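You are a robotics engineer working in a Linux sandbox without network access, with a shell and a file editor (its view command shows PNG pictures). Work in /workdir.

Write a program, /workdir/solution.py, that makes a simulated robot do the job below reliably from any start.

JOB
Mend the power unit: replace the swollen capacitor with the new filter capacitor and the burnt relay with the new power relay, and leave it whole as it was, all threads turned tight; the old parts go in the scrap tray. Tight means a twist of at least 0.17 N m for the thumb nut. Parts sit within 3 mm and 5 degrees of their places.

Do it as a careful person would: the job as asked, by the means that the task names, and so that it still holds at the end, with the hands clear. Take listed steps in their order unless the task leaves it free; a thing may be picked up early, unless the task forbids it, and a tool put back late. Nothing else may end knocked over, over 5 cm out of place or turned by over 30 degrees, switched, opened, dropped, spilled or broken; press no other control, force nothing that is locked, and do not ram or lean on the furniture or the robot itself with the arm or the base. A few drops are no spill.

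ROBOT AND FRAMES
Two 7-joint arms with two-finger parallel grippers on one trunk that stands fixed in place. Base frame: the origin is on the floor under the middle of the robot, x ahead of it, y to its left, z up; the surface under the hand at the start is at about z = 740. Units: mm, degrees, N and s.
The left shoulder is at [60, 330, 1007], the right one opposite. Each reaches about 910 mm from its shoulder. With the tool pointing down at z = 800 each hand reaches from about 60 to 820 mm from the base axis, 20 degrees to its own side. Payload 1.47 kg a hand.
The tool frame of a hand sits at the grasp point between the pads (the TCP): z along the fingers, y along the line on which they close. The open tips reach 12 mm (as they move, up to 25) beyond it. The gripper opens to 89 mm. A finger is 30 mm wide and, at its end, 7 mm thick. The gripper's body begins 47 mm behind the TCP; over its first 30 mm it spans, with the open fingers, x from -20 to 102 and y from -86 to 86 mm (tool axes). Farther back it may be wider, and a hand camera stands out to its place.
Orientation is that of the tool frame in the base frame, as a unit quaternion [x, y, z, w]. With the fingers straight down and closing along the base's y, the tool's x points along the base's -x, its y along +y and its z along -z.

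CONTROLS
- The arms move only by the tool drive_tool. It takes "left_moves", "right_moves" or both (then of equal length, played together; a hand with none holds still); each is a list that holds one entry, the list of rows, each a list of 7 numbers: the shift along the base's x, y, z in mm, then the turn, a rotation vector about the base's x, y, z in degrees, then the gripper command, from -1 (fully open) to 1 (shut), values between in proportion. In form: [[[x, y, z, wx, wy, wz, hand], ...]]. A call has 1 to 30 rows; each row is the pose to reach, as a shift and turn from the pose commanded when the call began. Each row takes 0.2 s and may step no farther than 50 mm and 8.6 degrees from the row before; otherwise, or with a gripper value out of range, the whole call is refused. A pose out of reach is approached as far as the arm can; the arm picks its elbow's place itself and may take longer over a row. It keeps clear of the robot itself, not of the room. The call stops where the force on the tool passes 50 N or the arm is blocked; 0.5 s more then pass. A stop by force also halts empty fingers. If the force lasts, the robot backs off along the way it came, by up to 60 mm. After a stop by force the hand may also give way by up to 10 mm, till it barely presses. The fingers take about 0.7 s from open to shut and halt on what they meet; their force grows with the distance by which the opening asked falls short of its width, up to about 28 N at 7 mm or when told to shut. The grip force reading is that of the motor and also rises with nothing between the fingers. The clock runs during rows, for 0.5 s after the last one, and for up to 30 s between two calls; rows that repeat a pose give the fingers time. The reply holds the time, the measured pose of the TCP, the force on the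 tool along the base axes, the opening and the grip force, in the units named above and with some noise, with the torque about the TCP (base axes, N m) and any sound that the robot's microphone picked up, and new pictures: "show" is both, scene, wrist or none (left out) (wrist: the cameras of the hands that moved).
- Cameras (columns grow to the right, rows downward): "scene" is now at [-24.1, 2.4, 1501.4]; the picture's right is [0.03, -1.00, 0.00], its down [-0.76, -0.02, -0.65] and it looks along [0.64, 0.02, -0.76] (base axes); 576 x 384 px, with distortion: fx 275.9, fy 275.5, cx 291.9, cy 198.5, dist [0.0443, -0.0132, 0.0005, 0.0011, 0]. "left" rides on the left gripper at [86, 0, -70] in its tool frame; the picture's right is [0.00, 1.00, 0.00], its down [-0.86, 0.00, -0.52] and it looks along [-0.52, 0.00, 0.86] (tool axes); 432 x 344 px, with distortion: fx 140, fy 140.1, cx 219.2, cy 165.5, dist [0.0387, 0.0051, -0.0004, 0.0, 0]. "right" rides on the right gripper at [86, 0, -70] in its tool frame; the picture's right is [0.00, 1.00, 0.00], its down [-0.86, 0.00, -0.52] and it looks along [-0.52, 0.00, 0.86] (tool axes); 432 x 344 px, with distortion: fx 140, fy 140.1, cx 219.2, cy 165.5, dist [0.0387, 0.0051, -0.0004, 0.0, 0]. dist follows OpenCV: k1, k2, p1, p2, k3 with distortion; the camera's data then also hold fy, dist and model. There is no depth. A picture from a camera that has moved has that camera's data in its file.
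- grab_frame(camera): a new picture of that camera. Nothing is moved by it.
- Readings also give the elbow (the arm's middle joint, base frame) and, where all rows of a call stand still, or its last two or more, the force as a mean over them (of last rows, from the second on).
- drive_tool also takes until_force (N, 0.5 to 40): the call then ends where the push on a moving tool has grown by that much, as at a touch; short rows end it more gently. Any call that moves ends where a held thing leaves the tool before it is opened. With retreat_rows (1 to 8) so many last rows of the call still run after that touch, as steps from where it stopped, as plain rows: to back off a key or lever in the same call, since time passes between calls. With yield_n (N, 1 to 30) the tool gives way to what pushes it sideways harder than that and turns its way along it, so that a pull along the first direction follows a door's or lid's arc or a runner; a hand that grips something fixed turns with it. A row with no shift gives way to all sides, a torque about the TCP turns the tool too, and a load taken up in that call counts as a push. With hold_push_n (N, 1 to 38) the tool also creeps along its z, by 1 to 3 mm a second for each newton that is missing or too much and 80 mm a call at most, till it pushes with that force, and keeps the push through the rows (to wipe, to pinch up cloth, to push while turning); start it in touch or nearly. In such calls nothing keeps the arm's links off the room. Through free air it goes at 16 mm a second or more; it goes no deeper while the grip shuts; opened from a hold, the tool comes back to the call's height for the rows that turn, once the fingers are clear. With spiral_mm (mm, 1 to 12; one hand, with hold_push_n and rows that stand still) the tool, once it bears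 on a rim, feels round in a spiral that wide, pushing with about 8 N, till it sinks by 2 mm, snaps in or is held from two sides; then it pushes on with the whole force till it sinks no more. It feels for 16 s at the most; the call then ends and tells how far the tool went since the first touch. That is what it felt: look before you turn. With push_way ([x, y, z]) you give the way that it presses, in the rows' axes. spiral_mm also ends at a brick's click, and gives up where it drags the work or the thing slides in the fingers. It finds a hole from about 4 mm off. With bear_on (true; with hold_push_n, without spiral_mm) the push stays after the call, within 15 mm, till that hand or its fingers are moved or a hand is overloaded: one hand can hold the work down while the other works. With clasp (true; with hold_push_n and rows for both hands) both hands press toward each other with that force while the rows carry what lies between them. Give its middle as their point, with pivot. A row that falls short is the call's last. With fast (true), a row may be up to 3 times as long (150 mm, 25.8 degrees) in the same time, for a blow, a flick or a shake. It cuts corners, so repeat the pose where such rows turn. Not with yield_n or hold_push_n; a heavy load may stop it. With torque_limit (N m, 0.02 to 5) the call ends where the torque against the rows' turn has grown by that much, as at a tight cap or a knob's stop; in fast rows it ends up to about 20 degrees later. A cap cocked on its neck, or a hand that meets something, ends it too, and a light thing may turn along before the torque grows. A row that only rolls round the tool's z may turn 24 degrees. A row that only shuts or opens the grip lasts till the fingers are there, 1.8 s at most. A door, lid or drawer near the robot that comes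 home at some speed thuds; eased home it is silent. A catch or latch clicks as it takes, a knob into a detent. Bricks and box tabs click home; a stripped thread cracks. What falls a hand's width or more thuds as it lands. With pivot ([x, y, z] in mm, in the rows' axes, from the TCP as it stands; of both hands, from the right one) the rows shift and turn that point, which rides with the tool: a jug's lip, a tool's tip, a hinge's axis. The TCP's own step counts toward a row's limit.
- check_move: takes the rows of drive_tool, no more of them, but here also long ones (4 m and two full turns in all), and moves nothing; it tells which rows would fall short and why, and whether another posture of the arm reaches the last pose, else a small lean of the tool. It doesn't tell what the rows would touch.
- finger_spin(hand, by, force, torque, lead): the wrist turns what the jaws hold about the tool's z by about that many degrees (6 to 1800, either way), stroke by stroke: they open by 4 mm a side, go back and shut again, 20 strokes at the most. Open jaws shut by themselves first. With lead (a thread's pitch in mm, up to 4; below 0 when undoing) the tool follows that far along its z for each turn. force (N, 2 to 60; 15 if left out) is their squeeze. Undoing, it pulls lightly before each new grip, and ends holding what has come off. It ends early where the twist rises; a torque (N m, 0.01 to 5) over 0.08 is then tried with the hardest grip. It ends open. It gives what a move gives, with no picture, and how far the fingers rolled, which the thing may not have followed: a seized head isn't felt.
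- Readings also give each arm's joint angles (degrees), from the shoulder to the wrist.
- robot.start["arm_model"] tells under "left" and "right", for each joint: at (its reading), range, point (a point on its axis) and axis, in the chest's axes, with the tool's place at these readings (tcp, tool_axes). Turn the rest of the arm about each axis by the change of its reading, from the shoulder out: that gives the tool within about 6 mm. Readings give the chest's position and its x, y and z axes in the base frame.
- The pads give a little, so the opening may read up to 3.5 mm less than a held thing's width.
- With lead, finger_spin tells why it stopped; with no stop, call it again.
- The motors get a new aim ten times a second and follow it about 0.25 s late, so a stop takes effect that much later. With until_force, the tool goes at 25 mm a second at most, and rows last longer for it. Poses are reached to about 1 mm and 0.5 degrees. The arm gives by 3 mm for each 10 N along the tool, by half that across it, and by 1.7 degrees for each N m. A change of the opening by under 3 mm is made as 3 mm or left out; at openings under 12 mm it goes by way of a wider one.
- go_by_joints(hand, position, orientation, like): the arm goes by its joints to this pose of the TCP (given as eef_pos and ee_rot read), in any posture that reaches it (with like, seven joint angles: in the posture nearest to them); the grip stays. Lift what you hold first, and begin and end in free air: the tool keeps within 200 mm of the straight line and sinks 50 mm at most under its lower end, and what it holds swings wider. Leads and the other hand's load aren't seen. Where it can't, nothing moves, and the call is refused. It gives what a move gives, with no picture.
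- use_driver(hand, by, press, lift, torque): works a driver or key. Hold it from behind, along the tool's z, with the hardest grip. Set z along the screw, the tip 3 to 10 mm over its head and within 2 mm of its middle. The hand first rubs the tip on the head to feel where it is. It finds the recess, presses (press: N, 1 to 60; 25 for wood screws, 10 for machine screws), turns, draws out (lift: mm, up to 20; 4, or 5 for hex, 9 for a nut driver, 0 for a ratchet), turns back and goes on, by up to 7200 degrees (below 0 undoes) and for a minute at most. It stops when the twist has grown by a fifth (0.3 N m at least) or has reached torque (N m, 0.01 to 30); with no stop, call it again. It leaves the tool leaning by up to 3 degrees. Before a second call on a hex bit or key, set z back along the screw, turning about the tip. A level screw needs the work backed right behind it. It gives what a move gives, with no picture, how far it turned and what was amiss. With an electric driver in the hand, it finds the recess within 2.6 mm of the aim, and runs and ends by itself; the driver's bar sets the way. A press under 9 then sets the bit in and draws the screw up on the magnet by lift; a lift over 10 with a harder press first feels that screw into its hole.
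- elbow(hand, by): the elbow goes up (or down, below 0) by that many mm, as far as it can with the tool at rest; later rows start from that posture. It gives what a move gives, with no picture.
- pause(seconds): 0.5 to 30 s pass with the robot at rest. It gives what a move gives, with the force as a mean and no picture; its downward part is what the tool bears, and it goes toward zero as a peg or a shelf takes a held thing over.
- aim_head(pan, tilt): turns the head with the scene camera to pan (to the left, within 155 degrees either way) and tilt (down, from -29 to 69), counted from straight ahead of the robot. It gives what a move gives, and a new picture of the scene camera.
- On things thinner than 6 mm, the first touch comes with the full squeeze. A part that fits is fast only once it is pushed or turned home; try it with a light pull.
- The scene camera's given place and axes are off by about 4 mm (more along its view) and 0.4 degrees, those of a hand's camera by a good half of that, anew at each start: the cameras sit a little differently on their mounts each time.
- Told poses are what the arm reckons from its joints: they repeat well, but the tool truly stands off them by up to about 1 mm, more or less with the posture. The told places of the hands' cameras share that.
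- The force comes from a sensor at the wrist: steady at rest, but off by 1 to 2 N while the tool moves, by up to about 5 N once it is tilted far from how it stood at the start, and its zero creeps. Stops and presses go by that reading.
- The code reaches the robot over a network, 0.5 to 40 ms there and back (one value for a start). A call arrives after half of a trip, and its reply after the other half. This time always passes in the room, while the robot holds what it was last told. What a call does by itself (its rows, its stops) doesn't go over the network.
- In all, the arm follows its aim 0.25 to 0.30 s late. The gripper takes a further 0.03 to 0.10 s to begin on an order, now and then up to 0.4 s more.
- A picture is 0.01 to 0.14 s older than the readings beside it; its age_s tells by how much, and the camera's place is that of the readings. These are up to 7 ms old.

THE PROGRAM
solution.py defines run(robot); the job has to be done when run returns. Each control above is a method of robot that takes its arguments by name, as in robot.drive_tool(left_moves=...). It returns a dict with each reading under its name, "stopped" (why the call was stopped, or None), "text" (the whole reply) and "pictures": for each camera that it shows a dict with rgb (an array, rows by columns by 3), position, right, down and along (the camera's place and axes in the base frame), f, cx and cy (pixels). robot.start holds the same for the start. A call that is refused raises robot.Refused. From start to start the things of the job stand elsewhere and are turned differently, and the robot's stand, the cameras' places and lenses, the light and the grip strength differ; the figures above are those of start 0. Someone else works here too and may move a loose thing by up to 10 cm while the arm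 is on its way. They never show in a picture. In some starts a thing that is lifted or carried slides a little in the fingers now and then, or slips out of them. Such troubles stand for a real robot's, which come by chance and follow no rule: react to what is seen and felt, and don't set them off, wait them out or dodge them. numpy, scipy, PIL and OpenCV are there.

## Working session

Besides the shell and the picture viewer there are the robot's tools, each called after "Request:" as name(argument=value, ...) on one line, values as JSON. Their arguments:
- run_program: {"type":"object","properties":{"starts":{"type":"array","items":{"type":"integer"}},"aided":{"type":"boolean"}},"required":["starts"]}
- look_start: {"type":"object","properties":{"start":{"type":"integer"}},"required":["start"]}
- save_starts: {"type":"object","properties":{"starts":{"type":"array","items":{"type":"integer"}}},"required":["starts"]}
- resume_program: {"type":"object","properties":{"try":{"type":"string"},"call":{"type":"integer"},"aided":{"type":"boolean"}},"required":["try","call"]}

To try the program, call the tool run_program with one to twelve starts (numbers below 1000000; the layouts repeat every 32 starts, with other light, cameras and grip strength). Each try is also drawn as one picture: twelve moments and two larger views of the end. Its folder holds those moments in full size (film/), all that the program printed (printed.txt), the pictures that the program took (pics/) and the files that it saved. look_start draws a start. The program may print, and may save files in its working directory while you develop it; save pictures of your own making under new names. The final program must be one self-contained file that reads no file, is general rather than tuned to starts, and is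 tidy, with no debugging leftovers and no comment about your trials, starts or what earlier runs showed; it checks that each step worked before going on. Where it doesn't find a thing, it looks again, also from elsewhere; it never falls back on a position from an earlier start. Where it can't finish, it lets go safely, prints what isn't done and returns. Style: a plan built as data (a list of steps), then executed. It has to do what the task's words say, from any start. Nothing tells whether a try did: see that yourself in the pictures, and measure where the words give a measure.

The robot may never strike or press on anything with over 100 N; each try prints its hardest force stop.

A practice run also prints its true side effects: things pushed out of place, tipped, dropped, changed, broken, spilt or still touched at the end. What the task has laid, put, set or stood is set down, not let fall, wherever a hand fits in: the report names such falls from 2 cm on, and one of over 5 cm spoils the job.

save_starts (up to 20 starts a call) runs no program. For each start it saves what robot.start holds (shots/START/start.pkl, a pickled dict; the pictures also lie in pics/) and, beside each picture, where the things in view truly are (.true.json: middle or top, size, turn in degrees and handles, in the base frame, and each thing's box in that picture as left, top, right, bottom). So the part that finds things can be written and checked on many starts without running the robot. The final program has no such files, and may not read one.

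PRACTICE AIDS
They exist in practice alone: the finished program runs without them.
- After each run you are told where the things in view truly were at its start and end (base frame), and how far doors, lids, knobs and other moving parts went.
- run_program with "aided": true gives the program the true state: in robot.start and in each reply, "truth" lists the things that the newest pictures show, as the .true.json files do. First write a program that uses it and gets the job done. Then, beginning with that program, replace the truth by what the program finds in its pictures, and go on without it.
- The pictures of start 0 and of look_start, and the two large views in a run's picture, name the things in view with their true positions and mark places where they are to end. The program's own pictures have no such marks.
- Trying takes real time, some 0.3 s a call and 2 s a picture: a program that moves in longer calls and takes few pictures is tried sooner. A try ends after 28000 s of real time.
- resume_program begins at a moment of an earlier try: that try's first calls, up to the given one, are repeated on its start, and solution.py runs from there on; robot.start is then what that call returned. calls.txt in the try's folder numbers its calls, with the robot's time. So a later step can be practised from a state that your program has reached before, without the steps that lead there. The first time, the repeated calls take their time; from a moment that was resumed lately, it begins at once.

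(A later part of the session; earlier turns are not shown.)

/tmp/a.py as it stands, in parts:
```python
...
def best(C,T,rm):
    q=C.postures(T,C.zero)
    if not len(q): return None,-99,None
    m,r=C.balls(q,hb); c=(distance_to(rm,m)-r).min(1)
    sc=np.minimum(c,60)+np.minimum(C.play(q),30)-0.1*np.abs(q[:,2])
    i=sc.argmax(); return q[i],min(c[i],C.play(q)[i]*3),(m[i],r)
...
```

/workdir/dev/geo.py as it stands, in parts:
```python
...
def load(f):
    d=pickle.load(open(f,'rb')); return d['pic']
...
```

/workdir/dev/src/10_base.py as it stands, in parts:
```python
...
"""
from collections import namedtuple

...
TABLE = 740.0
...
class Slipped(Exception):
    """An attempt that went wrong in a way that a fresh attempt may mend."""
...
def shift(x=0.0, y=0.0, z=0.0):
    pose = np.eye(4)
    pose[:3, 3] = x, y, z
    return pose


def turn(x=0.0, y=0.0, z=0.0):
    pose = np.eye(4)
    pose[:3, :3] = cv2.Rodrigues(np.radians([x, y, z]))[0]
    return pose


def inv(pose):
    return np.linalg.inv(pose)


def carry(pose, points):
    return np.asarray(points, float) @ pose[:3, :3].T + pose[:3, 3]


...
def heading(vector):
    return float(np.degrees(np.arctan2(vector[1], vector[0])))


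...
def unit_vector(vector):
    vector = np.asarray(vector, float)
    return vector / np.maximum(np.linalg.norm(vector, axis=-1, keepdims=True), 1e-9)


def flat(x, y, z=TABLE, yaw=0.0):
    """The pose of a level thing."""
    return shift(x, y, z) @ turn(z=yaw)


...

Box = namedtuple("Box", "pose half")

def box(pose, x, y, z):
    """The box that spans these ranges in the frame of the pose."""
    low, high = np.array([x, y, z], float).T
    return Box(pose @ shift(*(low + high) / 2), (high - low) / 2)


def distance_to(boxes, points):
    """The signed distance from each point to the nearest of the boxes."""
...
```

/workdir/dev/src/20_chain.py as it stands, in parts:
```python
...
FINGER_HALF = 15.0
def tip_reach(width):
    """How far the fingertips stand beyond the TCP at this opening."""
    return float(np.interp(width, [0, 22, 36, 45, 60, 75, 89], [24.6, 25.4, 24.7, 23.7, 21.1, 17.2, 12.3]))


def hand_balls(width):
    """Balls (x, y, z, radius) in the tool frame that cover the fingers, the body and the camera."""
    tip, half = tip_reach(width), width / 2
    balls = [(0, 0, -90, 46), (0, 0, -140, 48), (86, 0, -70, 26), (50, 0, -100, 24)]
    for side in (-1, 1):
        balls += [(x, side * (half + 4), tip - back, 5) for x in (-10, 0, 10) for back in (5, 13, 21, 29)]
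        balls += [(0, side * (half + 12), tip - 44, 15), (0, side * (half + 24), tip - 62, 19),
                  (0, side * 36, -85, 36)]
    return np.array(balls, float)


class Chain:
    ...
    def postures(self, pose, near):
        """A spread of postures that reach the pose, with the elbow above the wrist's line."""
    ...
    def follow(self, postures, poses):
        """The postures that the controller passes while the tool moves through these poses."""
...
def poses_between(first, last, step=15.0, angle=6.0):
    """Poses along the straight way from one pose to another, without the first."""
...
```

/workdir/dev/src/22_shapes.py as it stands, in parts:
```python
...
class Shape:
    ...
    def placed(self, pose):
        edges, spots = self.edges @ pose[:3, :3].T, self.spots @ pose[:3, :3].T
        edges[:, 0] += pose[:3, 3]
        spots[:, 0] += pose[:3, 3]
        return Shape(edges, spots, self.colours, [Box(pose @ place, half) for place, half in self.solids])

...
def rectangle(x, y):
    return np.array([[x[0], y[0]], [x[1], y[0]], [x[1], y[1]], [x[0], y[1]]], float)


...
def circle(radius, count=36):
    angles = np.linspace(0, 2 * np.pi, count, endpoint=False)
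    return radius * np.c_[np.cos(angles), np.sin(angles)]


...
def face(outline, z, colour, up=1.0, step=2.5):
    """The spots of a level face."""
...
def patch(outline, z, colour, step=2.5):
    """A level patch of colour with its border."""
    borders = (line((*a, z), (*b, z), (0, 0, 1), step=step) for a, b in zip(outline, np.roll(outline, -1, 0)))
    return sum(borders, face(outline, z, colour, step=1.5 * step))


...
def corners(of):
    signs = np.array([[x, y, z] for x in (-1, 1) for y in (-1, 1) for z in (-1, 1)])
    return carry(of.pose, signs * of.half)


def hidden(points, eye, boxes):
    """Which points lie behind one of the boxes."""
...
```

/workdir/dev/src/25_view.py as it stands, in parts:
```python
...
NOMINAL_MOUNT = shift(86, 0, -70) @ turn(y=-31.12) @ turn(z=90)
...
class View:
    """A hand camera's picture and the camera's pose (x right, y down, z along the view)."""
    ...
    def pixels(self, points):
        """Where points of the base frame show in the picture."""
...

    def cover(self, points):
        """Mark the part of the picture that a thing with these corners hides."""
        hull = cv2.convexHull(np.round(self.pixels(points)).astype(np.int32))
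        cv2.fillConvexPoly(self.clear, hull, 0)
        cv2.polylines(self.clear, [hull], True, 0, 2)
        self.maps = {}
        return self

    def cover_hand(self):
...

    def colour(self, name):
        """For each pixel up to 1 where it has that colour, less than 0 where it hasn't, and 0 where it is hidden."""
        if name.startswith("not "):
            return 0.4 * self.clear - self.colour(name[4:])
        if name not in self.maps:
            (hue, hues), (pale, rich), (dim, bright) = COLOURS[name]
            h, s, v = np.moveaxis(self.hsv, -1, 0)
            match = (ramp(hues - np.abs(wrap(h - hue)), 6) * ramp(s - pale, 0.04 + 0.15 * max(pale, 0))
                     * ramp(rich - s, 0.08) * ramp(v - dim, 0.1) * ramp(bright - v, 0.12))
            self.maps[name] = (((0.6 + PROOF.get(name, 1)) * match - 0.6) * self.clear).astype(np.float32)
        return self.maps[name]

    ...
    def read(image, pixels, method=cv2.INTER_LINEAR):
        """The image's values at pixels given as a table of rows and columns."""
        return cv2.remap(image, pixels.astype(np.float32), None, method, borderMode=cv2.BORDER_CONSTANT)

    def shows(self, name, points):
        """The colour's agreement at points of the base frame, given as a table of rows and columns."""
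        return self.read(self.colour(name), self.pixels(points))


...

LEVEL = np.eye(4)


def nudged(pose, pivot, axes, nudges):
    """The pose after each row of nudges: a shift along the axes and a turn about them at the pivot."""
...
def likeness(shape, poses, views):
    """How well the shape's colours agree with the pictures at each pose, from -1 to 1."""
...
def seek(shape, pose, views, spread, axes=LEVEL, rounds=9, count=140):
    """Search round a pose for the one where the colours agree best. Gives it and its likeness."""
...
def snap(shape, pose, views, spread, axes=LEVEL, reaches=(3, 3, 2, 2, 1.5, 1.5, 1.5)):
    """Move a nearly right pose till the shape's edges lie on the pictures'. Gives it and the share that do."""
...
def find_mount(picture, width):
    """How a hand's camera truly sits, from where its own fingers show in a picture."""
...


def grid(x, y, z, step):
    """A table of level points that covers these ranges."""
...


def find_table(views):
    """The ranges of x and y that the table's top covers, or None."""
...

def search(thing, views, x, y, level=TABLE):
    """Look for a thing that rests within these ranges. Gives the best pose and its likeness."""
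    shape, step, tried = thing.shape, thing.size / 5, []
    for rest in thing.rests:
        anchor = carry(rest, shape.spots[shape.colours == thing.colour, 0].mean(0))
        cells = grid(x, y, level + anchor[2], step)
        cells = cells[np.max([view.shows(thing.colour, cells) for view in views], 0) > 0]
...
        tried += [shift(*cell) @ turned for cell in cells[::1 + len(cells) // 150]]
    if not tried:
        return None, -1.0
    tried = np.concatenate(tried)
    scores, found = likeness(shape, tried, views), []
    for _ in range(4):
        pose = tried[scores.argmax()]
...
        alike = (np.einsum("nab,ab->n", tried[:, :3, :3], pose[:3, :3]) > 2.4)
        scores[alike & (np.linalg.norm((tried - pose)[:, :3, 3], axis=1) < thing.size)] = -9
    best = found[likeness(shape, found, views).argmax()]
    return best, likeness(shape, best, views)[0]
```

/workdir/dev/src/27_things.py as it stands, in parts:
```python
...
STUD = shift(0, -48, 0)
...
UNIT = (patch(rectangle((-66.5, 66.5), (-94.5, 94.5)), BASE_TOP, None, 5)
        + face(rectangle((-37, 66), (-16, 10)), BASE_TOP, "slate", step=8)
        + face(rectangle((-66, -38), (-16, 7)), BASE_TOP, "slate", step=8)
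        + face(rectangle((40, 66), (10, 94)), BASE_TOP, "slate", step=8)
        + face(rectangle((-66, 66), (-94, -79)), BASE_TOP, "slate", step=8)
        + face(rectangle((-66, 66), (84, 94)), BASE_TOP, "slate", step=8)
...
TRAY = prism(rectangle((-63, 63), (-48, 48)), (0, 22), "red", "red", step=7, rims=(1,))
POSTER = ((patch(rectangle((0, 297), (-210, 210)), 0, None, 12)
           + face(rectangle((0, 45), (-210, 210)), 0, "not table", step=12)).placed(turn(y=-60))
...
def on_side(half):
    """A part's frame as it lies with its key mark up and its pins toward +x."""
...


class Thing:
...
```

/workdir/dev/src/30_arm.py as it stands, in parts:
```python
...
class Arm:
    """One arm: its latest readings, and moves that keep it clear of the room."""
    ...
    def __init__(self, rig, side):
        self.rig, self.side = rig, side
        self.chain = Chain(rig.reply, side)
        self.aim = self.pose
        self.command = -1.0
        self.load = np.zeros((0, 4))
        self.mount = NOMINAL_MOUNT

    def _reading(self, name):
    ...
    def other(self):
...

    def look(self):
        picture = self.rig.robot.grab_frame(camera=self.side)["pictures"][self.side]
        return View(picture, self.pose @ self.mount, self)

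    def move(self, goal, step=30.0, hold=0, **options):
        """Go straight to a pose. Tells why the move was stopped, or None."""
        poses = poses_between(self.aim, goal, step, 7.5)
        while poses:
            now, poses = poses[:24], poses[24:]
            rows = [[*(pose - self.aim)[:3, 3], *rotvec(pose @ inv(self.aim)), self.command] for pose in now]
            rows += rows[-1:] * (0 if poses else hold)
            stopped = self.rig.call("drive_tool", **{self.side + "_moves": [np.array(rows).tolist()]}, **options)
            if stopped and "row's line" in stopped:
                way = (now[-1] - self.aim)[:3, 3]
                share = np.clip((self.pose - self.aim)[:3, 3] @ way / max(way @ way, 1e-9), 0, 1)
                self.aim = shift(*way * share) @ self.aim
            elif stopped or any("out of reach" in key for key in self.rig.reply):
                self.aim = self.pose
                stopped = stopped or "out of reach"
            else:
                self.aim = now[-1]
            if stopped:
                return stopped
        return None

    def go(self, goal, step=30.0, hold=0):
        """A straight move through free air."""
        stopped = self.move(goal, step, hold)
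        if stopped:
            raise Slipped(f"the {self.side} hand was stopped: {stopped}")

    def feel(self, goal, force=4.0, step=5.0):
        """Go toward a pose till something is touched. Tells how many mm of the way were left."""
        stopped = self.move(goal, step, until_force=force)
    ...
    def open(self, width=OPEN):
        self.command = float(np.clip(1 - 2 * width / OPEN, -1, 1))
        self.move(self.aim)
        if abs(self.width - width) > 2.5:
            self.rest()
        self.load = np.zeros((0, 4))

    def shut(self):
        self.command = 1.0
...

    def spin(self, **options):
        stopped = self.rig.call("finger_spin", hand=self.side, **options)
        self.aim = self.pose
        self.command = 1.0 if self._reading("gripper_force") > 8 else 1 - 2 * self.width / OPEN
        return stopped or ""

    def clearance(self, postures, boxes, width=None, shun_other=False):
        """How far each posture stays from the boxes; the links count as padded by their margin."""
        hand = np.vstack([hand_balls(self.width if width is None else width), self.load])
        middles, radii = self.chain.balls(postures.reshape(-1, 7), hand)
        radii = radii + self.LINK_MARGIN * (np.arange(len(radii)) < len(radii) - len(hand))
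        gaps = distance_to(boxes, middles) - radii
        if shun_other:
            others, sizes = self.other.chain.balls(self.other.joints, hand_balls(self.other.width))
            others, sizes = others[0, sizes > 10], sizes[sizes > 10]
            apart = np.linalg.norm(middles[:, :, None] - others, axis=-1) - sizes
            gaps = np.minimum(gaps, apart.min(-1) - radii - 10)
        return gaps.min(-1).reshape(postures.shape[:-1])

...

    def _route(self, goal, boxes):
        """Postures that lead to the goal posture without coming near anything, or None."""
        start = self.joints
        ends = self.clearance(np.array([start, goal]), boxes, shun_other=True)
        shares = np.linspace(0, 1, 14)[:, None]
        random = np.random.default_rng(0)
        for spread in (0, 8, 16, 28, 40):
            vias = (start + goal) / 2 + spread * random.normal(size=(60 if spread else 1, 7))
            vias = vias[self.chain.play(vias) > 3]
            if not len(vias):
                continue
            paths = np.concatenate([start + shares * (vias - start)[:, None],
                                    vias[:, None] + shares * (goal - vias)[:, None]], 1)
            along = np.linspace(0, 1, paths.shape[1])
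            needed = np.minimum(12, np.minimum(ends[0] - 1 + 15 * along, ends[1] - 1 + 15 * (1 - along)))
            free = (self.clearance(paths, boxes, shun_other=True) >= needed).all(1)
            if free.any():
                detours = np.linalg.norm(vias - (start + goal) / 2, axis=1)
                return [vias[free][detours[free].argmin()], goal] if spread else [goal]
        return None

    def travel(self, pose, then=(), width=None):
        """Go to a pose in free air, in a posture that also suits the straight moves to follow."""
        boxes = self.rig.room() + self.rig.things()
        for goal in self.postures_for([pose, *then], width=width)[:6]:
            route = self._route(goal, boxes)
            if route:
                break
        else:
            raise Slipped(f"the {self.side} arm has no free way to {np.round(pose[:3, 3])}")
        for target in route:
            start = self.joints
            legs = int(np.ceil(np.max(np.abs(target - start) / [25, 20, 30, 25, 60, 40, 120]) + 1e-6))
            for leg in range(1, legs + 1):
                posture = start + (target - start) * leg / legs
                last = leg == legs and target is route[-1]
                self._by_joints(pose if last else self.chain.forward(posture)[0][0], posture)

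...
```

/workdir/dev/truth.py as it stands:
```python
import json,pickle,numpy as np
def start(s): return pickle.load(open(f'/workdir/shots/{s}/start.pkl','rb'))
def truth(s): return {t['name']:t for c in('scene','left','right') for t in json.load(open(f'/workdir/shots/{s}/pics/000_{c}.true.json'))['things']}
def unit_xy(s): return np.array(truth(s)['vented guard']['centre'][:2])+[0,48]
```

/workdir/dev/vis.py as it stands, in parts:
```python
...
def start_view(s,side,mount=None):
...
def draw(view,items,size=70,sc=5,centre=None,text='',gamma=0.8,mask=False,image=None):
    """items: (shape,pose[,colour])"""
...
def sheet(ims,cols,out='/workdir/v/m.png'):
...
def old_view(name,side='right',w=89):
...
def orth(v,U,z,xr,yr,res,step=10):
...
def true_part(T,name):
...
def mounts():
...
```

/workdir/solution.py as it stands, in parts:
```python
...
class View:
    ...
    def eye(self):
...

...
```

View /workdir/v/m.png

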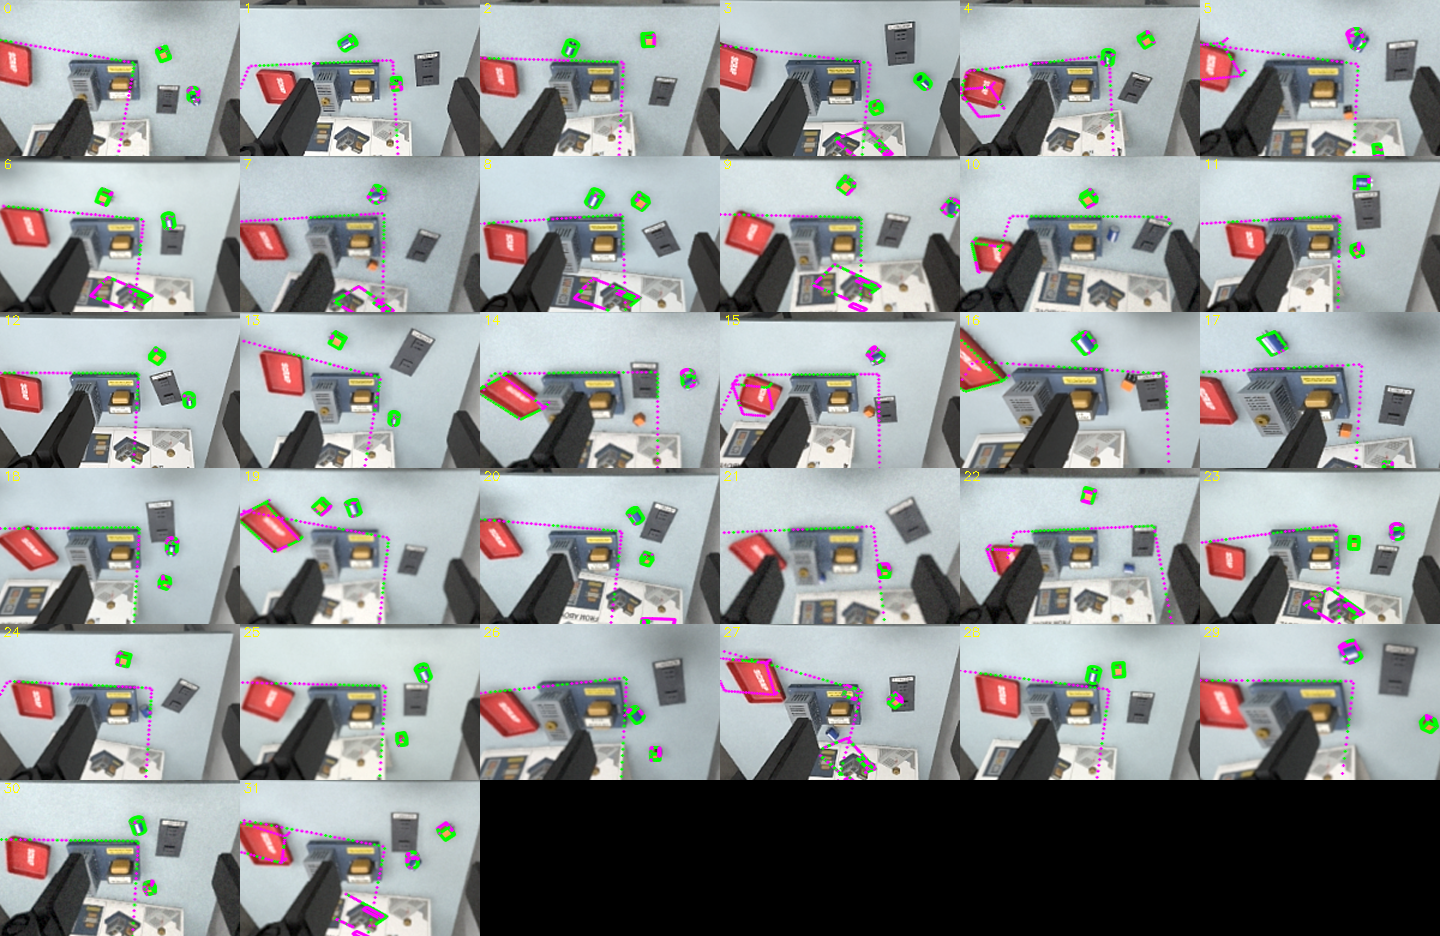

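```bash
cd /workdir/dev && cat > t7.py <<'E'
from vis import *
MM=mounts(); ims=[]; OUT={}
TH=dict(unit=Thing('u',UNIT,'yellow',40),tray=Thing('t',TRAY,'red',100),poster=Thing('poster',POSTER,'not table',100,yaws=range(-40,41,8)),cap=Thing('c',CAPACITOR,'blue',30,[on_side(15)]),relay=Thing('r',RELAY,'orange',26,[on_side(13)]))
for s in range(32):
    T=truth(s); u=unit_xy(s)
    V=[start_view(s,c,MM[s,c]).cover_hand() for c in('left','right')]
    x,y=find_table(V); items=[]; out='%2d'%s
    for n,th in TH.items():
        p,l=search(th,V,(u[0]+80,x[1]) if n=='poster' else x,y)
        if p is None: out+=' | none'; continue
        if n=='poster': p,l=seek(th.shape,p,V,(6,10,0,0,0,3))
        if n in('poster','unit','tray'): p,q=snap(th.shape,p,V,(5,5,0,0,0,5))
        items.append((th.shape,p)); OUT[s,n]=p
        if n=='unit':
            for v in V:
                for b in UNIT.solids+[box(STUD,(-58,58),(-28,28),(0,96))]: v.cover(corners(Box(p@b.pose,b.half)))
        if n=='poster':
            out+=' %4d %4d %3d %.2f %.2f'%(*(p[:2,3]-u),heading(p[:,0]),l,q)
            for v in V: v.cover(carry(p@turn(y=-60),[(a,b,0) for a in(0,297) for b in(-210,210)]))
        if n in('cap','relay'):
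            tr=true_part(T,'filter capacitor' if n=='cap' else 'power relay')
            out+=' | %3.0f %.2f'%(np.linalg.norm(carry(p,th.shape.middle)-carry(tr,th.shape.middle)),l)
    print(out,end='\n' if s%2 else '       ')
    v=start_view(s,'left',MM[s,'left']).cover_hand(); ims.append(draw(v,items,size=(200,130),sc=1.2,centre=v.pixels([*u,740])+[10,10],text=str(s)))
sheet(ims,6); pickle.dump(OUT,open('layouts.pkl','wb'))
E
python3 t7.py
```

```text
 0  192  -87   3 0.78 0.78 |  22 0.30 |   9 0.49        1  186    0  -4 0.80 0.64 |   1 0.30 |   8 0.42
 2  187  -72   9 0.71 0.64 |   1 0.37 |   3 0.58        3  202   24   1 0.81 0.78 |   3 0.43 |   2 0.67
 4  181  -40  10 0.78 0.76 |   0 0.45 |   1 0.73        5  180   59   2 0.78 0.76 |  15 0.28 |  25 0.54
 6  185   72  -6 0.81 0.77 |   3 0.16 |   5 0.60        7  202  -22 -14 0.81 0.44 |  10 0.22 |   8 0.39
 8  169   91  -8 0.75 0.90 |   2 0.32 |   3 0.65        9  122   84   6 0.78 0.68 |   6 0.38 |   7 0.57
10   11 -209  32 0.48 0.15 |  14 0.28 |   7 0.61       11  173 -144  10 0.76 0.73 |   7 0.65 |   6 0.54
12  179   66  -2 0.81 0.89 |   4 0.25 |   3 0.66       13  193  -67   4 0.79 0.83 |   4 0.24 |   2 0.55
14  187   58  -3 0.78 0.82 |  16 0.36 |   6 0.53       15  160 -135  -5 0.81 0.70 |  14 0.27 |   9 0.58
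16  161  -79   1 0.80 0.74 |   2 0.22 |   3 0.42       17  204   53   9 0.77 0.71 |   2 0.39 |   8 0.57
18  137 -126  -1 0.59 0.54 |  11 0.39 |   2 0.58       19  176 -102   7 0.78 0.79 |   2 0.13 |   5 0.64
20  148  113 -13 0.78 0.54 |   9 0.47 |   6 0.62       21  186   93   2 0.81 0.68 |  15 0.15 |   6 0.56
22  159   65   4 0.79 0.78 |  24 0.35 |   6 0.71       23  196  113 -14 0.80 0.66 |  13 0.31 |   6 0.67
24  201  -15 -15 0.81 0.76 |  14 0.45 |   3 0.51       25  158  -28   6 0.71 0.47 |  12 0.25 | none
26  162 -134   1 0.82 0.78 |  10 0.60 |  12 0.34       27  188   83  -6 0.78 0.57 |  11 0.31 |   7 0.79
28  187  -71  -5 0.81 0.52 |   3 0.35 |   2 0.66       29  195 -108  11 0.80 0.84 |   7 0.19 |   4 0.64
30  206   40 -11 0.82 0.78 |   3 0.25 |   5 0.49       31  151   44  -7 0.79 0.66 |  16 0.30 |   6 0.76
```

View /workdir/v/m.png

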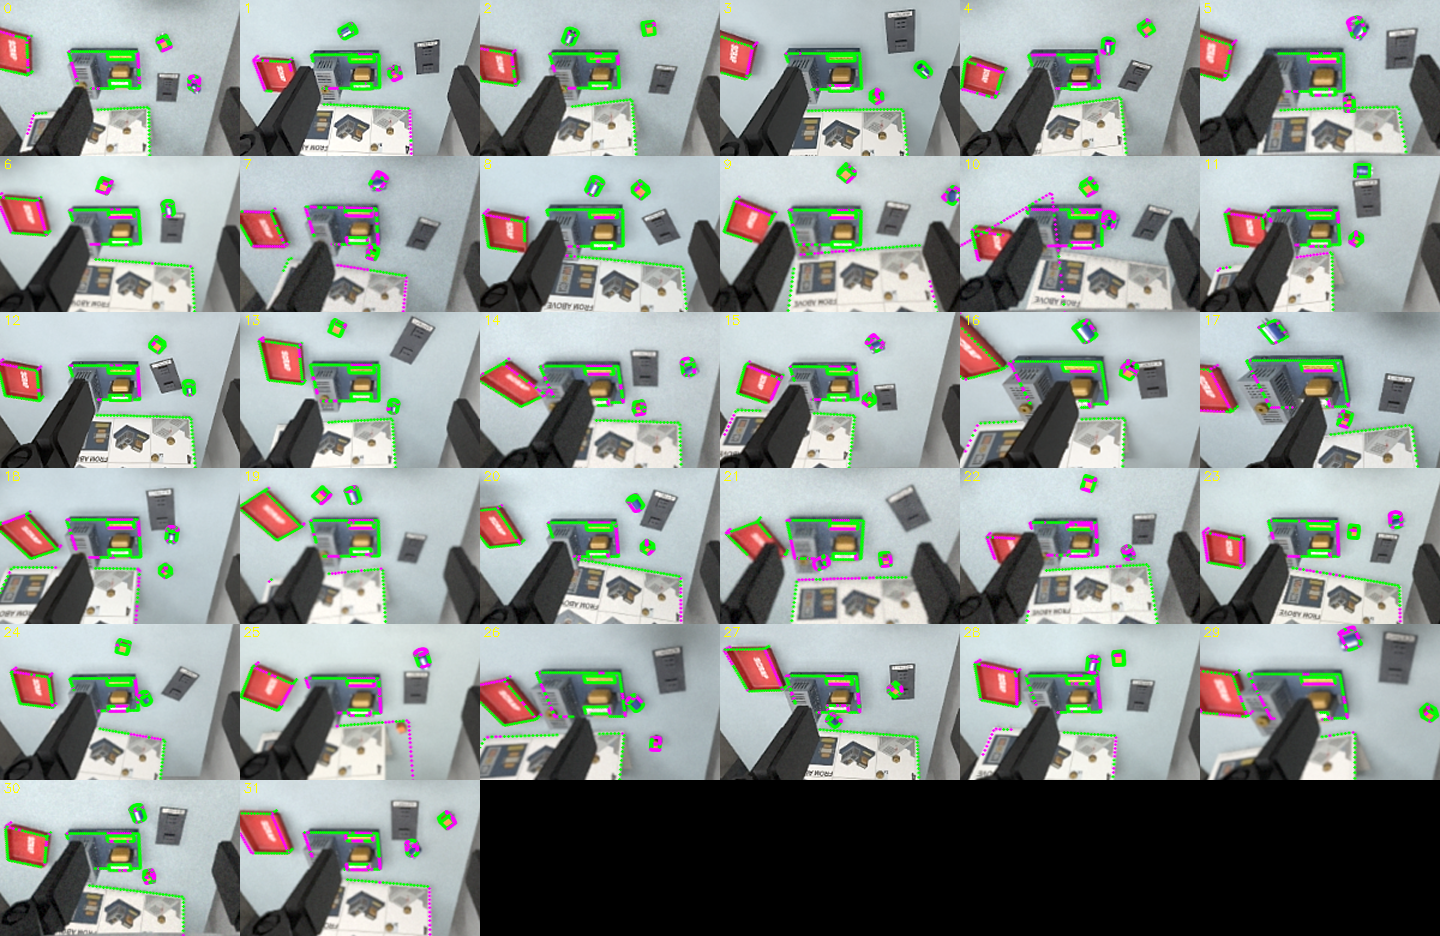

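```bash
cd /workdir/dev && python3 - <<'E'
from vis import *
ims=[]
for n,x in(('r9',-10),('r4',-10)):
    d=pickle.load(open(f'../runs/011_start0/{n}.pkl','rb')); v=old_view('011_start0/'+n)
    F=d['other']@shift(x=x)@turn(y=-90)   # F.x = tool z, F.y = tool y
    im=orth(v,F,0,(-190,40),(-100,100),0.3)
    for bx,by,bz,r in hand_balls(d['ow']): cv2.circle(im,(int((100-by)/.3),int((40-bz)/.3)),int(r/.3),(255,255,0),1)
    ims.append(im); print(d['ow'],carry(inv(d['other']),v.eye))
sheet(ims,2)
E
```

```text
50.0 [-112.43  -86.83   68.63]
26.0 [-171.77  -87.46   20.05]
```

View /workdir/v/m.png

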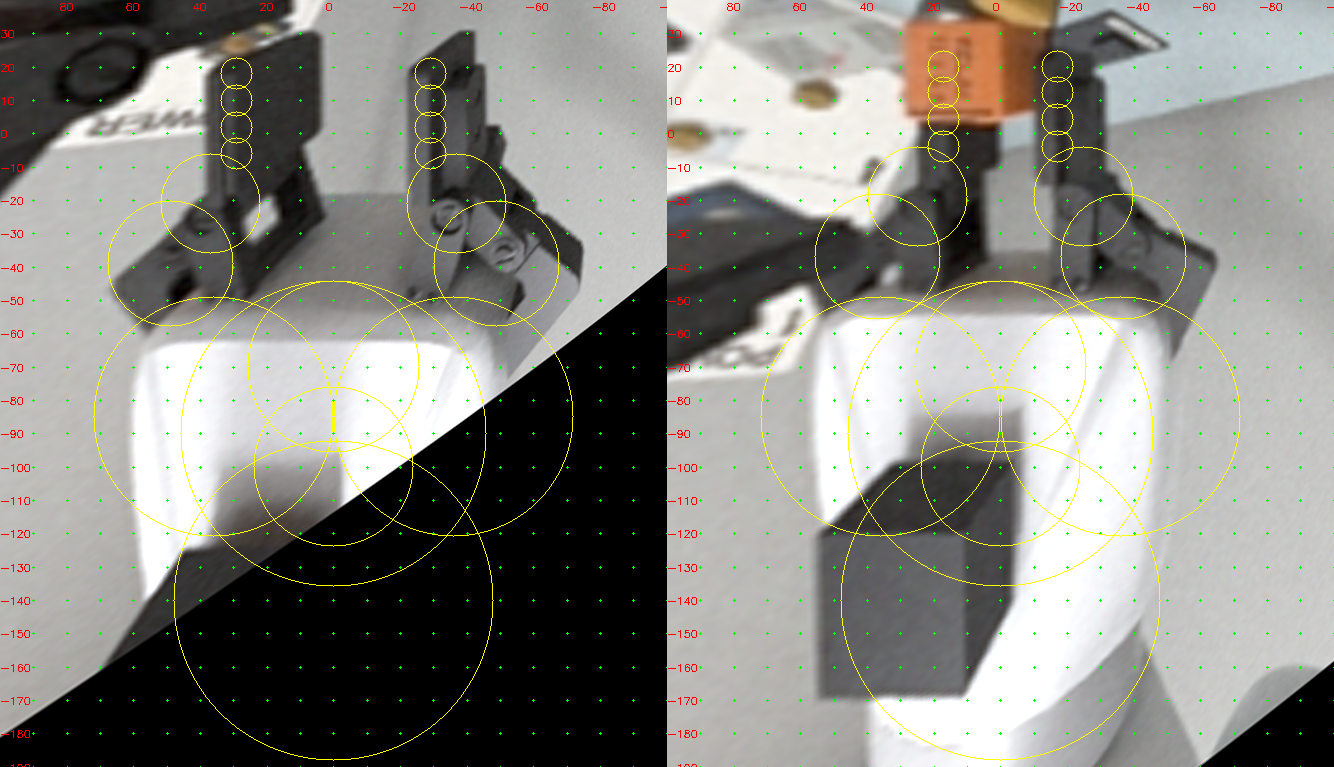

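```bash
cd /workdir/dev && python3 - <<'E'
s=open('src/20_chain.py').read()
a=s.index("    balls = [(0, 0, -90"); b=s.index("    return np.array(balls")
s=s[:a]+'''    balls = [(0, 0, -140, 48), (-36, 0, -100, 27), (86, 0, -70, 26), (50, 0, -100, 24)]
    for side in (-1, 1):
        balls += [(x, side * (half + 4), tip - back, 4.5) for x in (-11, 0, 11) for back in (4.5, 12, 20, 28, 36)]
        balls += [(x, side * (half + 8), tip - back, 5.5) for x in (-5, 5) for back in (19, 28, 36)]
        balls += [(0, side * (half + 10), tip - 46, 14), (0, side * (half + 24), tip - 63, 19),
                  (0, side * 24, -80, 33), (0, side * 20, -112, 38)]
'''+s[b:]
open('src/20_chain.py','w').write(s)

s=open('src/25_view.py').read()
a=s.index("    def cover(self, points):"); b=s.index("    def colour(self")
s=s[:a]+'''    def without(self, hulls):
        """A copy in which whatever lies in line with each of these sets of corners counts as hidden."""
        view = copy.copy(self)
        view.clear, view.maps = self.clear.copy(), {}
        for points in hulls:
            hull = cv2.convexHull(np.round(self.pixels(points)).astype(np.int32))
            cv2.fillConvexPoly(view.clear, hull, 0)
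            cv2.polylines(view.clear, [hull], True, 0, 2)
        return view

    def without_hand(self):
        tip, half = tip_reach(self.width), self.width / 2
        pad = [(0, 0), (7.5, 0), (12, 14), (0, 46), (15, 46)]
        link = [(2, 34), (20, 34), (2, 66), (86 - half, tip + 62)]
        hulls = [[(x, side * (half + out), tip - back) for out, back in outline for x in (-FINGER_HALF, FINGER_HALF)]
                 for outline in (pad, link) for side in (-1, 1)]
        hulls.append([(x, y, -57) for x in (0, 53) for y in (-60, 60)])
        return self.without([carry(self.tool, hull) for hull in hulls])

'''+s[b:]
a=s.index("def search(thing")
s=s[:a]+'''def search(thing, views, x, y, level=TABLE):
    """Look for a thing that rests within these ranges. Gives the few poses where its colours agree best."""
    shape, step, tried, found = thing.shape, thing.size / 5, [], []
    for rest in thing.rests:
        anchor = carry(rest, shape.spots[shape.colours == thing.colour, 0].mean(0))
        cells = grid(x, y, level + anchor[2], step)
        cells = cells[np.max([view.shows(thing.colour, cells) for view in views], 0) > 0.05]
        turned = np.array([turn(z=yaw) @ shift(*-anchor) @ rest for yaw in thing.yaws])
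        tried += [shift(*cell) @ turned for cell in cells[::1 + len(cells) // 300]]
    if not tried:
        return found
    tried = np.concatenate(tried)
    scores = likeness(shape, tried, views)
    while len(found) < 6 and scores.max() > 0:
        pose = tried[scores.argmax()]
        found.append(seek(shape, pose, views, (0.6 * step, 0.6 * step, 0, 0, 0, 9), rounds=6, count=90)[0])
        alike = np.einsum("nab,ab->n", tried[:, :3, :3], pose[:3, :3]) > 2.4
        scores[alike & (np.linalg.norm((tried - pose)[:, :3, 3], axis=1) < thing.size)] = -1
    return found


'''
open('src/25_view.py','w').write(s)

s=open('src/10_base.py').read()
s=s.replace("from collections import namedtuple","import copy\nfrom collections import namedtuple")
s=s.replace('''Box = namedtuple''','''def apart(first, second):
    return float(np.linalg.norm((first - second)[:3, 3]))


def aligning(start, end):
    """The least turn that takes one direction into another."""
    axis = np.cross(start, end)
    return turn(*unit_vector(axis) * np.degrees(np.arctan2(np.linalg.norm(axis), np.dot(start, end))))


UP = np.array([0.0, 0.0, 1.0])
LEVEL = np.eye(4)
Box = namedtuple''')
open('src/10_base.py','w').write(s)
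s=open('src/25_view.py').read()
s=s.replace("LEVEL = np.eye(4)\n\n\n","")
open('src/25_view.py','w').write(s)

s=open('src/27_things.py').read()
a=s.index('POSTER =')
s=s[:a]+'''POSTER_LEAN = turn(y=-60)
POSTER = ((patch(rectangle((0, 297), (-210, 210)), 0, None, 12)
           + face(rectangle((0, 60), (-210, 210)), 0, "not table", step=14)).placed(POSTER_LEAN)
          + face(rectangle((-36, 0), (-250, 250)), 0, "table", step=14)
          + face(rectangle((0, 45), (210, 270)), 0, "table", step=10)
          + face(rectangle((0, 45), (-270, -210)), 0, "table", step=10))
PINS = 10.0


class Thing:
    """A thing on the table: how it looks, the room that it takes, and where it was last seen."""

    def __init__(self, name, shape, colour, size, bounds, rests=(LEVEL,), yaws=range(0, 360, 15)):
        self.name, self.shape, self.colour, self.size = name, shape, colour, size
        self.bounds, self.rests, self.yaws = bounds, rests, yaws
        self.seen, self.holder, self.fitted = None, None, False

    @property
    def pose(self):
        return self.seen

    @property
    def middle(self):
        return carry(self.pose, self.bounds[0].pose[:3, 3])

    def boxes(self, frame=LEVEL):
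        return [] if self.pose is None else [Box(frame @ self.pose @ pose, half) for pose, half in self.bounds]


class Piece(Thing):
    """A thing that belongs on the unit, at its home. It is either fitted there, held, or lies loose."""

    def __init__(self, name, shape, colour, extent, unit, home, fitted, pins=0.0, is_round=False, may_lie=True):
        x, y, z = extent
        rests = [shift(z=pins)]
        if may_lie:
            rests = [shift(z=y / 2) @ turn(y=-90) @ turn(z=-90), shift(z=z) @ turn(y=180)] + (rests if pins else [])
        super().__init__(name, shape, colour, y, [box(LEVEL, (-x / 2, x / 2), (-y / 2, y / 2), (0, z))], rests)
        self.unit, self.home, self.fitted = unit, STUD @ home, fitted
        self.width, self.length, self.pins, self.is_round = y, z, pins, is_round
        self.grip = None

    @property
    def pose(self):
        if self.holder:
            return self.holder.pose @ self.grip
        return self.place if self.fitted else self.seen

    @property
    def place(self):
        return None if self.unit.pose is None else self.unit.pose @ self.home

    @property
    def lies(self):
        return abs(self.pose[2, 2]) < 0.7

    def side_toward(self, direction):
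        """The normal, in its own frame, of the part of its side that faces most in this direction."""
        angle = heading(direction)
        return turn(z=angle if self.is_round else 90 * round(angle / 90))[:3, 0]

    def grasps(self, offering=False):
        """Tool poses that take it from above, each with how awkward it is.

        When offering, they take a lying part by its pin end, with the pins toward the camera.
        """
        pose = self.pose @ self.bounds[0].pose
        if self.lies:
            top, pins = self.side_toward(pose[2, :3]), -UP
            pose[:3, :3] = pose[:3, :3] @ np.array([pins, np.cross(top, pins), top]).T
            high, yaws = self.width, (0,) if offering else (0, 180)
        else:
            pose = pose if pose[2, 2] > 0 else pose @ turn(y=180)
            high, yaws = self.length, range(0, 360, 30 if self.is_round else 90 if self.pins else 180)
        depth = min(22.5, high - (7.5 if self.pins else 2)) - high / 2
        along = self.length / 2 - OFFER_HOLD + FINGER_HALF if offering else 0
        rolls = (0, 12, -12, 24, -24, 36, -36) if self.lies and self.is_round else (0, 8, -8, 16, -16)
        for yaw in yaws:
            for pitch in (0, 12, 22) if offering else (0, 15, -15, 30, -30, 45, -45):
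                for roll in rolls:
                    dip = FINGER_HALF * np.sin(np.radians(abs(pitch))) + np.sin(np.radians(abs(roll))) * self.width / 4
                    tool = (pose @ turn(z=yaw) @ shift(x=along) @ turn(x=roll) @ turn(y=pitch) @ turn(x=180)
                            @ shift(z=max(depth - dip, 1) - tip_reach(self.width)))
                    yield abs(pitch) + abs(roll) * (1 if self.is_round else 3), tool


OFFER_HOLD = 10.5


'''
open('src/27_things.py','w').write(s)

s=open('src/30_arm.py').read()
s=s.replace('''        self.load = np.zeros((0, 4))
        self.mount = NOMINAL_MOUNT
''','''        self.held = None
        self.mount = find_mount(rig.reply["pictures"][side], self.width)[0]
''')
s=s.replace('''    def look(self):
        picture = self.rig.robot.grab_frame(camera=self.side)["pictures"][self.side]
        return View(picture, self.pose @ self.mount, self)
''','''    def view_of(self, picture):
        return View(picture, self.pose, self.width, self.mount).without_hand()

    def picture(self):
        self.rest(1)
        return self.rig.robot.grab_frame(camera=self.side)["pictures"][self.side]

    def look(self):
        return self.view_of(self.picture())
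''')
s=s.replace('''            self.rest()
        self.load = np.zeros((0, 4))
''','''            self.rest()
        if self.held:
            self.held.seen, self.held.holder, self.held = self.held.pose, None, None
''')
s=s.replace('''    def spin(self''','''    def hold(self, piece, pose=None):
        """Note that the piece, at this pose, is now in this hand, where the fingers have centred it."""
        middle = piece.bounds[0].pose
        grip = inv(self.pose) @ (piece.pose if pose is None else pose) @ middle
        across = grip[1, :3] * (1, 1, 0)
        grip = aligning(grip[:3, :3] @ piece.side_toward(across), (0, 1, 0)) @ grip
        grip[1, 3] = 0
        piece.grip, piece.holder, piece.fitted, self.held = grip @ inv(middle), self, False, piece

    def check_hold(self):
        piece = self.held
        if piece and not -4.5 < self.width - piece.width < 4:
            piece.seen, piece.holder, self.held = None, None, None
            raise Slipped(f"the {piece.name} slipped out of the {self.side} hand")

    def spin(self''')
a=s.index("    def clearance("); b=s.index("    def _route(")
s=s[:a]+'''    def balls(self, width=None):
        """Balls in the tool frame that cover the hand and what it holds."""
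        balls = hand_balls(self.width if width is None else width)
        if not self.held:
            return balls
        (pose, half), pins = self.held.bounds[0], self.held.pins
        points = np.vstack([corners(Box(pose, half - 5)), corners(Box(pose, (half - 5) * (0.3, 1, 1))),
                            [(0, 0, 5 - pins)]])
        return np.vstack([balls, np.c_[carry(self.held.grip, points), np.full(len(points), 6)]])

    def hand_gap(self, poses, boxes, width=None):
        """How far the hand stays from the boxes at these tool poses."""
        balls = self.balls(width)
        return (distance_to(boxes, np.array([carry(pose, balls[:, :3]) for pose in poses])) - balls[:, 3]).min()

    def clearance(self, postures, boxes, width=None, shun_other=False):
        """How far each posture stays from the boxes; the links count as padded by their margin."""
        hand = self.balls(width)
        middles, radii = self.chain.balls(postures.reshape(-1, 7), hand)
        radii = radii + self.LINK_MARGIN * (np.arange(len(radii)) < len(radii) - len(hand))
        gaps = distance_to(boxes, middles) - radii
        if shun_other:
            others, sizes = self.other.chain.balls(self.other.joints, self.other.balls())
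            others, sizes = others[0, sizes > 5.8], sizes[sizes > 5.8]
            between = np.linalg.norm(middles[:, :, None] - others, axis=-1) - sizes
            gaps = np.minimum(gaps, between.min(-1) - radii - 8)
        return gaps.min(-1).reshape(postures.shape[:-1])

    def _merits(self, firsts, poses, width):
        """How well each posture for the first pose suits straight moves through the others."""
        way = [pose for a, b in zip(poses, poses[1:]) for pose in poses_between(a, b, 25, 10)]
        paths = self.chain.follow(firsts, [poses[0]] + way)
        gap, play = self.clearance(paths, self.rig.room(), width).min(1), self.chain.play(paths).min(1)
        merit = (np.minimum(gap, 30) + np.minimum(play, 25) + 0.6 * np.minimum(np.abs(paths[..., 5]).min(1), 25)
                 + 0.6 * np.minimum(paths[..., 3].min(1), 45) - 0.25 * np.abs(firsts[:, 2])
                 - 0.08 * np.abs(firsts[:, 4]) - 0.02 * np.abs(firsts - self.joints).sum(1))
        return np.where((gap > 0) & (play > 7) & (paths[..., 3].min(1) > 18), merit, -np.inf)

    def postures_for(self, poses, width=None):
        """Postures for the first pose from which the others can be reached in straight moves, best first."""
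        firsts = self.chain.postures(poses[0], self.joints)
        merits = self._merits(firsts, poses, width) if len(firsts) else np.zeros(0)
        order = np.argsort(-merits)[:np.isfinite(merits).sum()]
        return firsts[order], merits[order]

    def reaches(self, *poses, width=None):
        return len(self.postures_for(poses, width)[0]) > 0

    def _free(self, paths, boxes):
        """Which paths of postures keep away from the boxes and the other arm, as far as their ends allow."""
        gaps = self.clearance(paths, boxes, shun_other=True)
        along = np.linspace(0, 1, paths.shape[1])
        needed = np.minimum(12, np.minimum(gaps[:, :1] - 1 + 15 * along, gaps[:, -1:] - 1 + 15 * (1 - along)))
        return (gaps >= needed).all(1) & (gaps[:, -1] > -8)

'''+s[b:]
a=s.index("    def _route("); b=s.index("        for target in route:")
s=s[:a]+'''    def _route(self, goal, boxes):
        """Postures that lead to the goal posture without coming near anything, or None."""
        start, steps = self.joints, np.linspace(0, 1, 14)[:, None]
        random = np.random.default_rng(0)
        for spread in (0, 8, 16, 28, 40):
            vias = (start + goal) / 2 + spread * random.normal(size=(60 if spread else 1, 7))
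            vias = vias[self.chain.play(vias) > 3]
            if not len(vias):
                continue
            free = self._free(np.concatenate([start + steps * (vias - start)[:, None],
                                              vias[:, None] + steps * (goal - vias)[:, None]], 1), boxes)
            if free.any():
                detours = np.linalg.norm(vias - (start + goal) / 2, axis=1)
                return [vias[free][detours[free].argmin()], goal] if spread else [goal]
        return None

    def travel(self, pose, then=(), width=None):
        """Go to a pose in free air, in a posture that also suits the straight moves to follow."""
        boxes, poses = self.rig.room() + self.rig.obstacles(), [pose, *then]
        goals, merits = self.postures_for(poses, width)
        straight = self.chain.follow(self.joints, [self.aim] + poses_between(self.aim, pose, 15, 6))
        if (self.chain.play(straight).min() > 6 and self._free(straight, boxes)[0]
                and self._merits(straight[:, -1], poses, width)[0] > max(merits, default=-1e3) - 14):
            return self.go(pose, 40)
        route = next(filter(None, (self._route(goal, boxes) for goal in goals[:8])), None)
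        if not route:
            raise Slipped(f"the {self.side} arm has no free way to {np.round(pose[:3, 3])}")
'''+s[b:]
s=s.replace('''            raise Slipped(f"the {self.side} hand was stopped: {stopped}")

    def feel''','''            raise Slipped(f"the {self.side} hand was stopped: {stopped}")
        self.check_hold()

    def feel''')
s=s.replace('''        if stopped:
            raise Slipped(f"the {self.side} hand was stopped: {stopped}")


''','''        if stopped:
            raise Slipped(f"the {self.side} hand was stopped: {stopped}")
        self.check_hold()


''')
open('src/30_arm.py','w').write(s)
E
cat > t8.py <<'E'
from vis import *
import time
LAY=pickle.load(open('layouts.pkl','rb'))
LAY[10,'poster']=flat(665+150,80+75,740,-9); LAY[25,'poster']=flat(665+170,80-95,740,5)
class G:
    def room(s): return s.R
for s in range(32):
    st=start(s); T=truth(s); U=flat(*unit_xy(s)); g=G(); g.reply=st
    g.R=[box(U,(-1500,800),(400,700),(-740,1500)),box(U,(-440,600),(-1500,-445),(-740,115)),box(LAY[s,'poster']@POSTER_LEAN,(0,297),(-210,210),(-40,0))]
    L=Arm(g,'left'); unit=Thing('u',UNIT,'',1,UNIT.solids+[box(STUD,(-3,3),(-3,3),(0,90))]); unit.seen=U
    P={}
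    for n,ext,r in(('filter capacitor',(30,30,34),True),('power relay',(26,26,28),False)):
        P[n]=Piece(n,None,'',ext,unit,LEVEL,False,10,r); P[n].seen=true_part(T,n)
    out='%2d'%s; t=time.time()
    for n,p in P.items():
        B=g.R+unit.boxes()+[box(U,(-45,45),(-63,-33),(0,73)),box(U,(-300,500),(-400,360),(-30,0))]+[b for m,q in P.items() if m!=n for b in q.boxes()]
        for off in(True,False):
            res=None; nfree=0
            for c,tool in sorted(p.grasps(off),key=lambda e:e[0]):
                way=[tool@shift(z=-60),tool@shift(z=-30),tool]
                if L.hand_gap(way,B,p.width+12)<2: continue
                nfree+=1
                if L.reaches(*way,width=p.width+12): res=c; break
            if res is not None: break
        out+='  %s %s %s (%d)'%(n[:3],'offer' if off else 'RELOC',res,nfree)
    print(out,'%.1f'%(time.time()-t),end='\n' if s%2 else '     ')
E
python3 t8.py
```

```text
 0  fil offer 0 (1)  pow offer 0 (1) 0.0      1  fil offer 0 (1)  pow offer 0 (1) 0.0
 2  fil offer 0 (1)  pow offer 0 (1) 0.1      3  fil offer 0 (1)  pow offer 24 (4) 0.1
 4  fil offer 0 (1)  pow offer 0 (1) 0.0      5  fil offer 0 (1)  pow offer 48 (1) 0.0
 6  fil offer 0 (1)  pow offer 0 (1) 0.1      7  fil offer 0 (1)  pow offer 0 (1) 0.1
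 8  fil offer 0 (1)  pow offer 0 (1) 0.1      9  fil RELOC 0 (1)  pow offer 0 (1) 0.1
10  fil RELOC 42 (1)  pow offer 0 (1) 0.1     11  fil offer 0 (1)  pow offer 0 (1) 0.0
12  fil offer 0 (1)  pow offer 0 (1) 0.1     13  fil RELOC 0 (1)  pow offer 0 (1) 0.1
14  fil offer 0 (1)  pow offer 24 (4) 0.1     15  fil offer 0 (1)  pow offer 0 (1) 0.1
16  fil offer 0 (1)  pow offer 24 (1) 0.1     17  fil offer 0 (1)  pow offer 0 (1) 0.1
18  fil RELOC 0 (1)  pow offer 0 (1) 0.1     19  fil offer 12 (1)  pow offer 0 (1) 0.1
20  fil offer 0 (1)  pow offer 0 (1) 0.1     21  fil offer 0 (1)  pow offer 0 (1) 0.1
22  fil offer 0 (1)  pow offer 0 (1) 0.1     23  fil offer 0 (1)  pow offer 24 (1) 0.1
24  fil offer 0 (1)  pow offer 0 (1) 0.1     25  fil offer 0 (1)  pow RELOC 15 (3) 0.1
26  fil offer 0 (1)  pow offer 12 (2) 0.1     27  fil RELOC 0 (2)  pow offer 0 (1) 0.1
28  fil offer 0 (1)  pow offer 0 (1) 0.1     29  fil offer 0 (1)  pow RELOC 0 (1) 0.1
30  fil offer 0 (1)  pow offer 24 (5) 0.1     31  fil offer 0 (1)  pow offer 0 (1) 0.1
```

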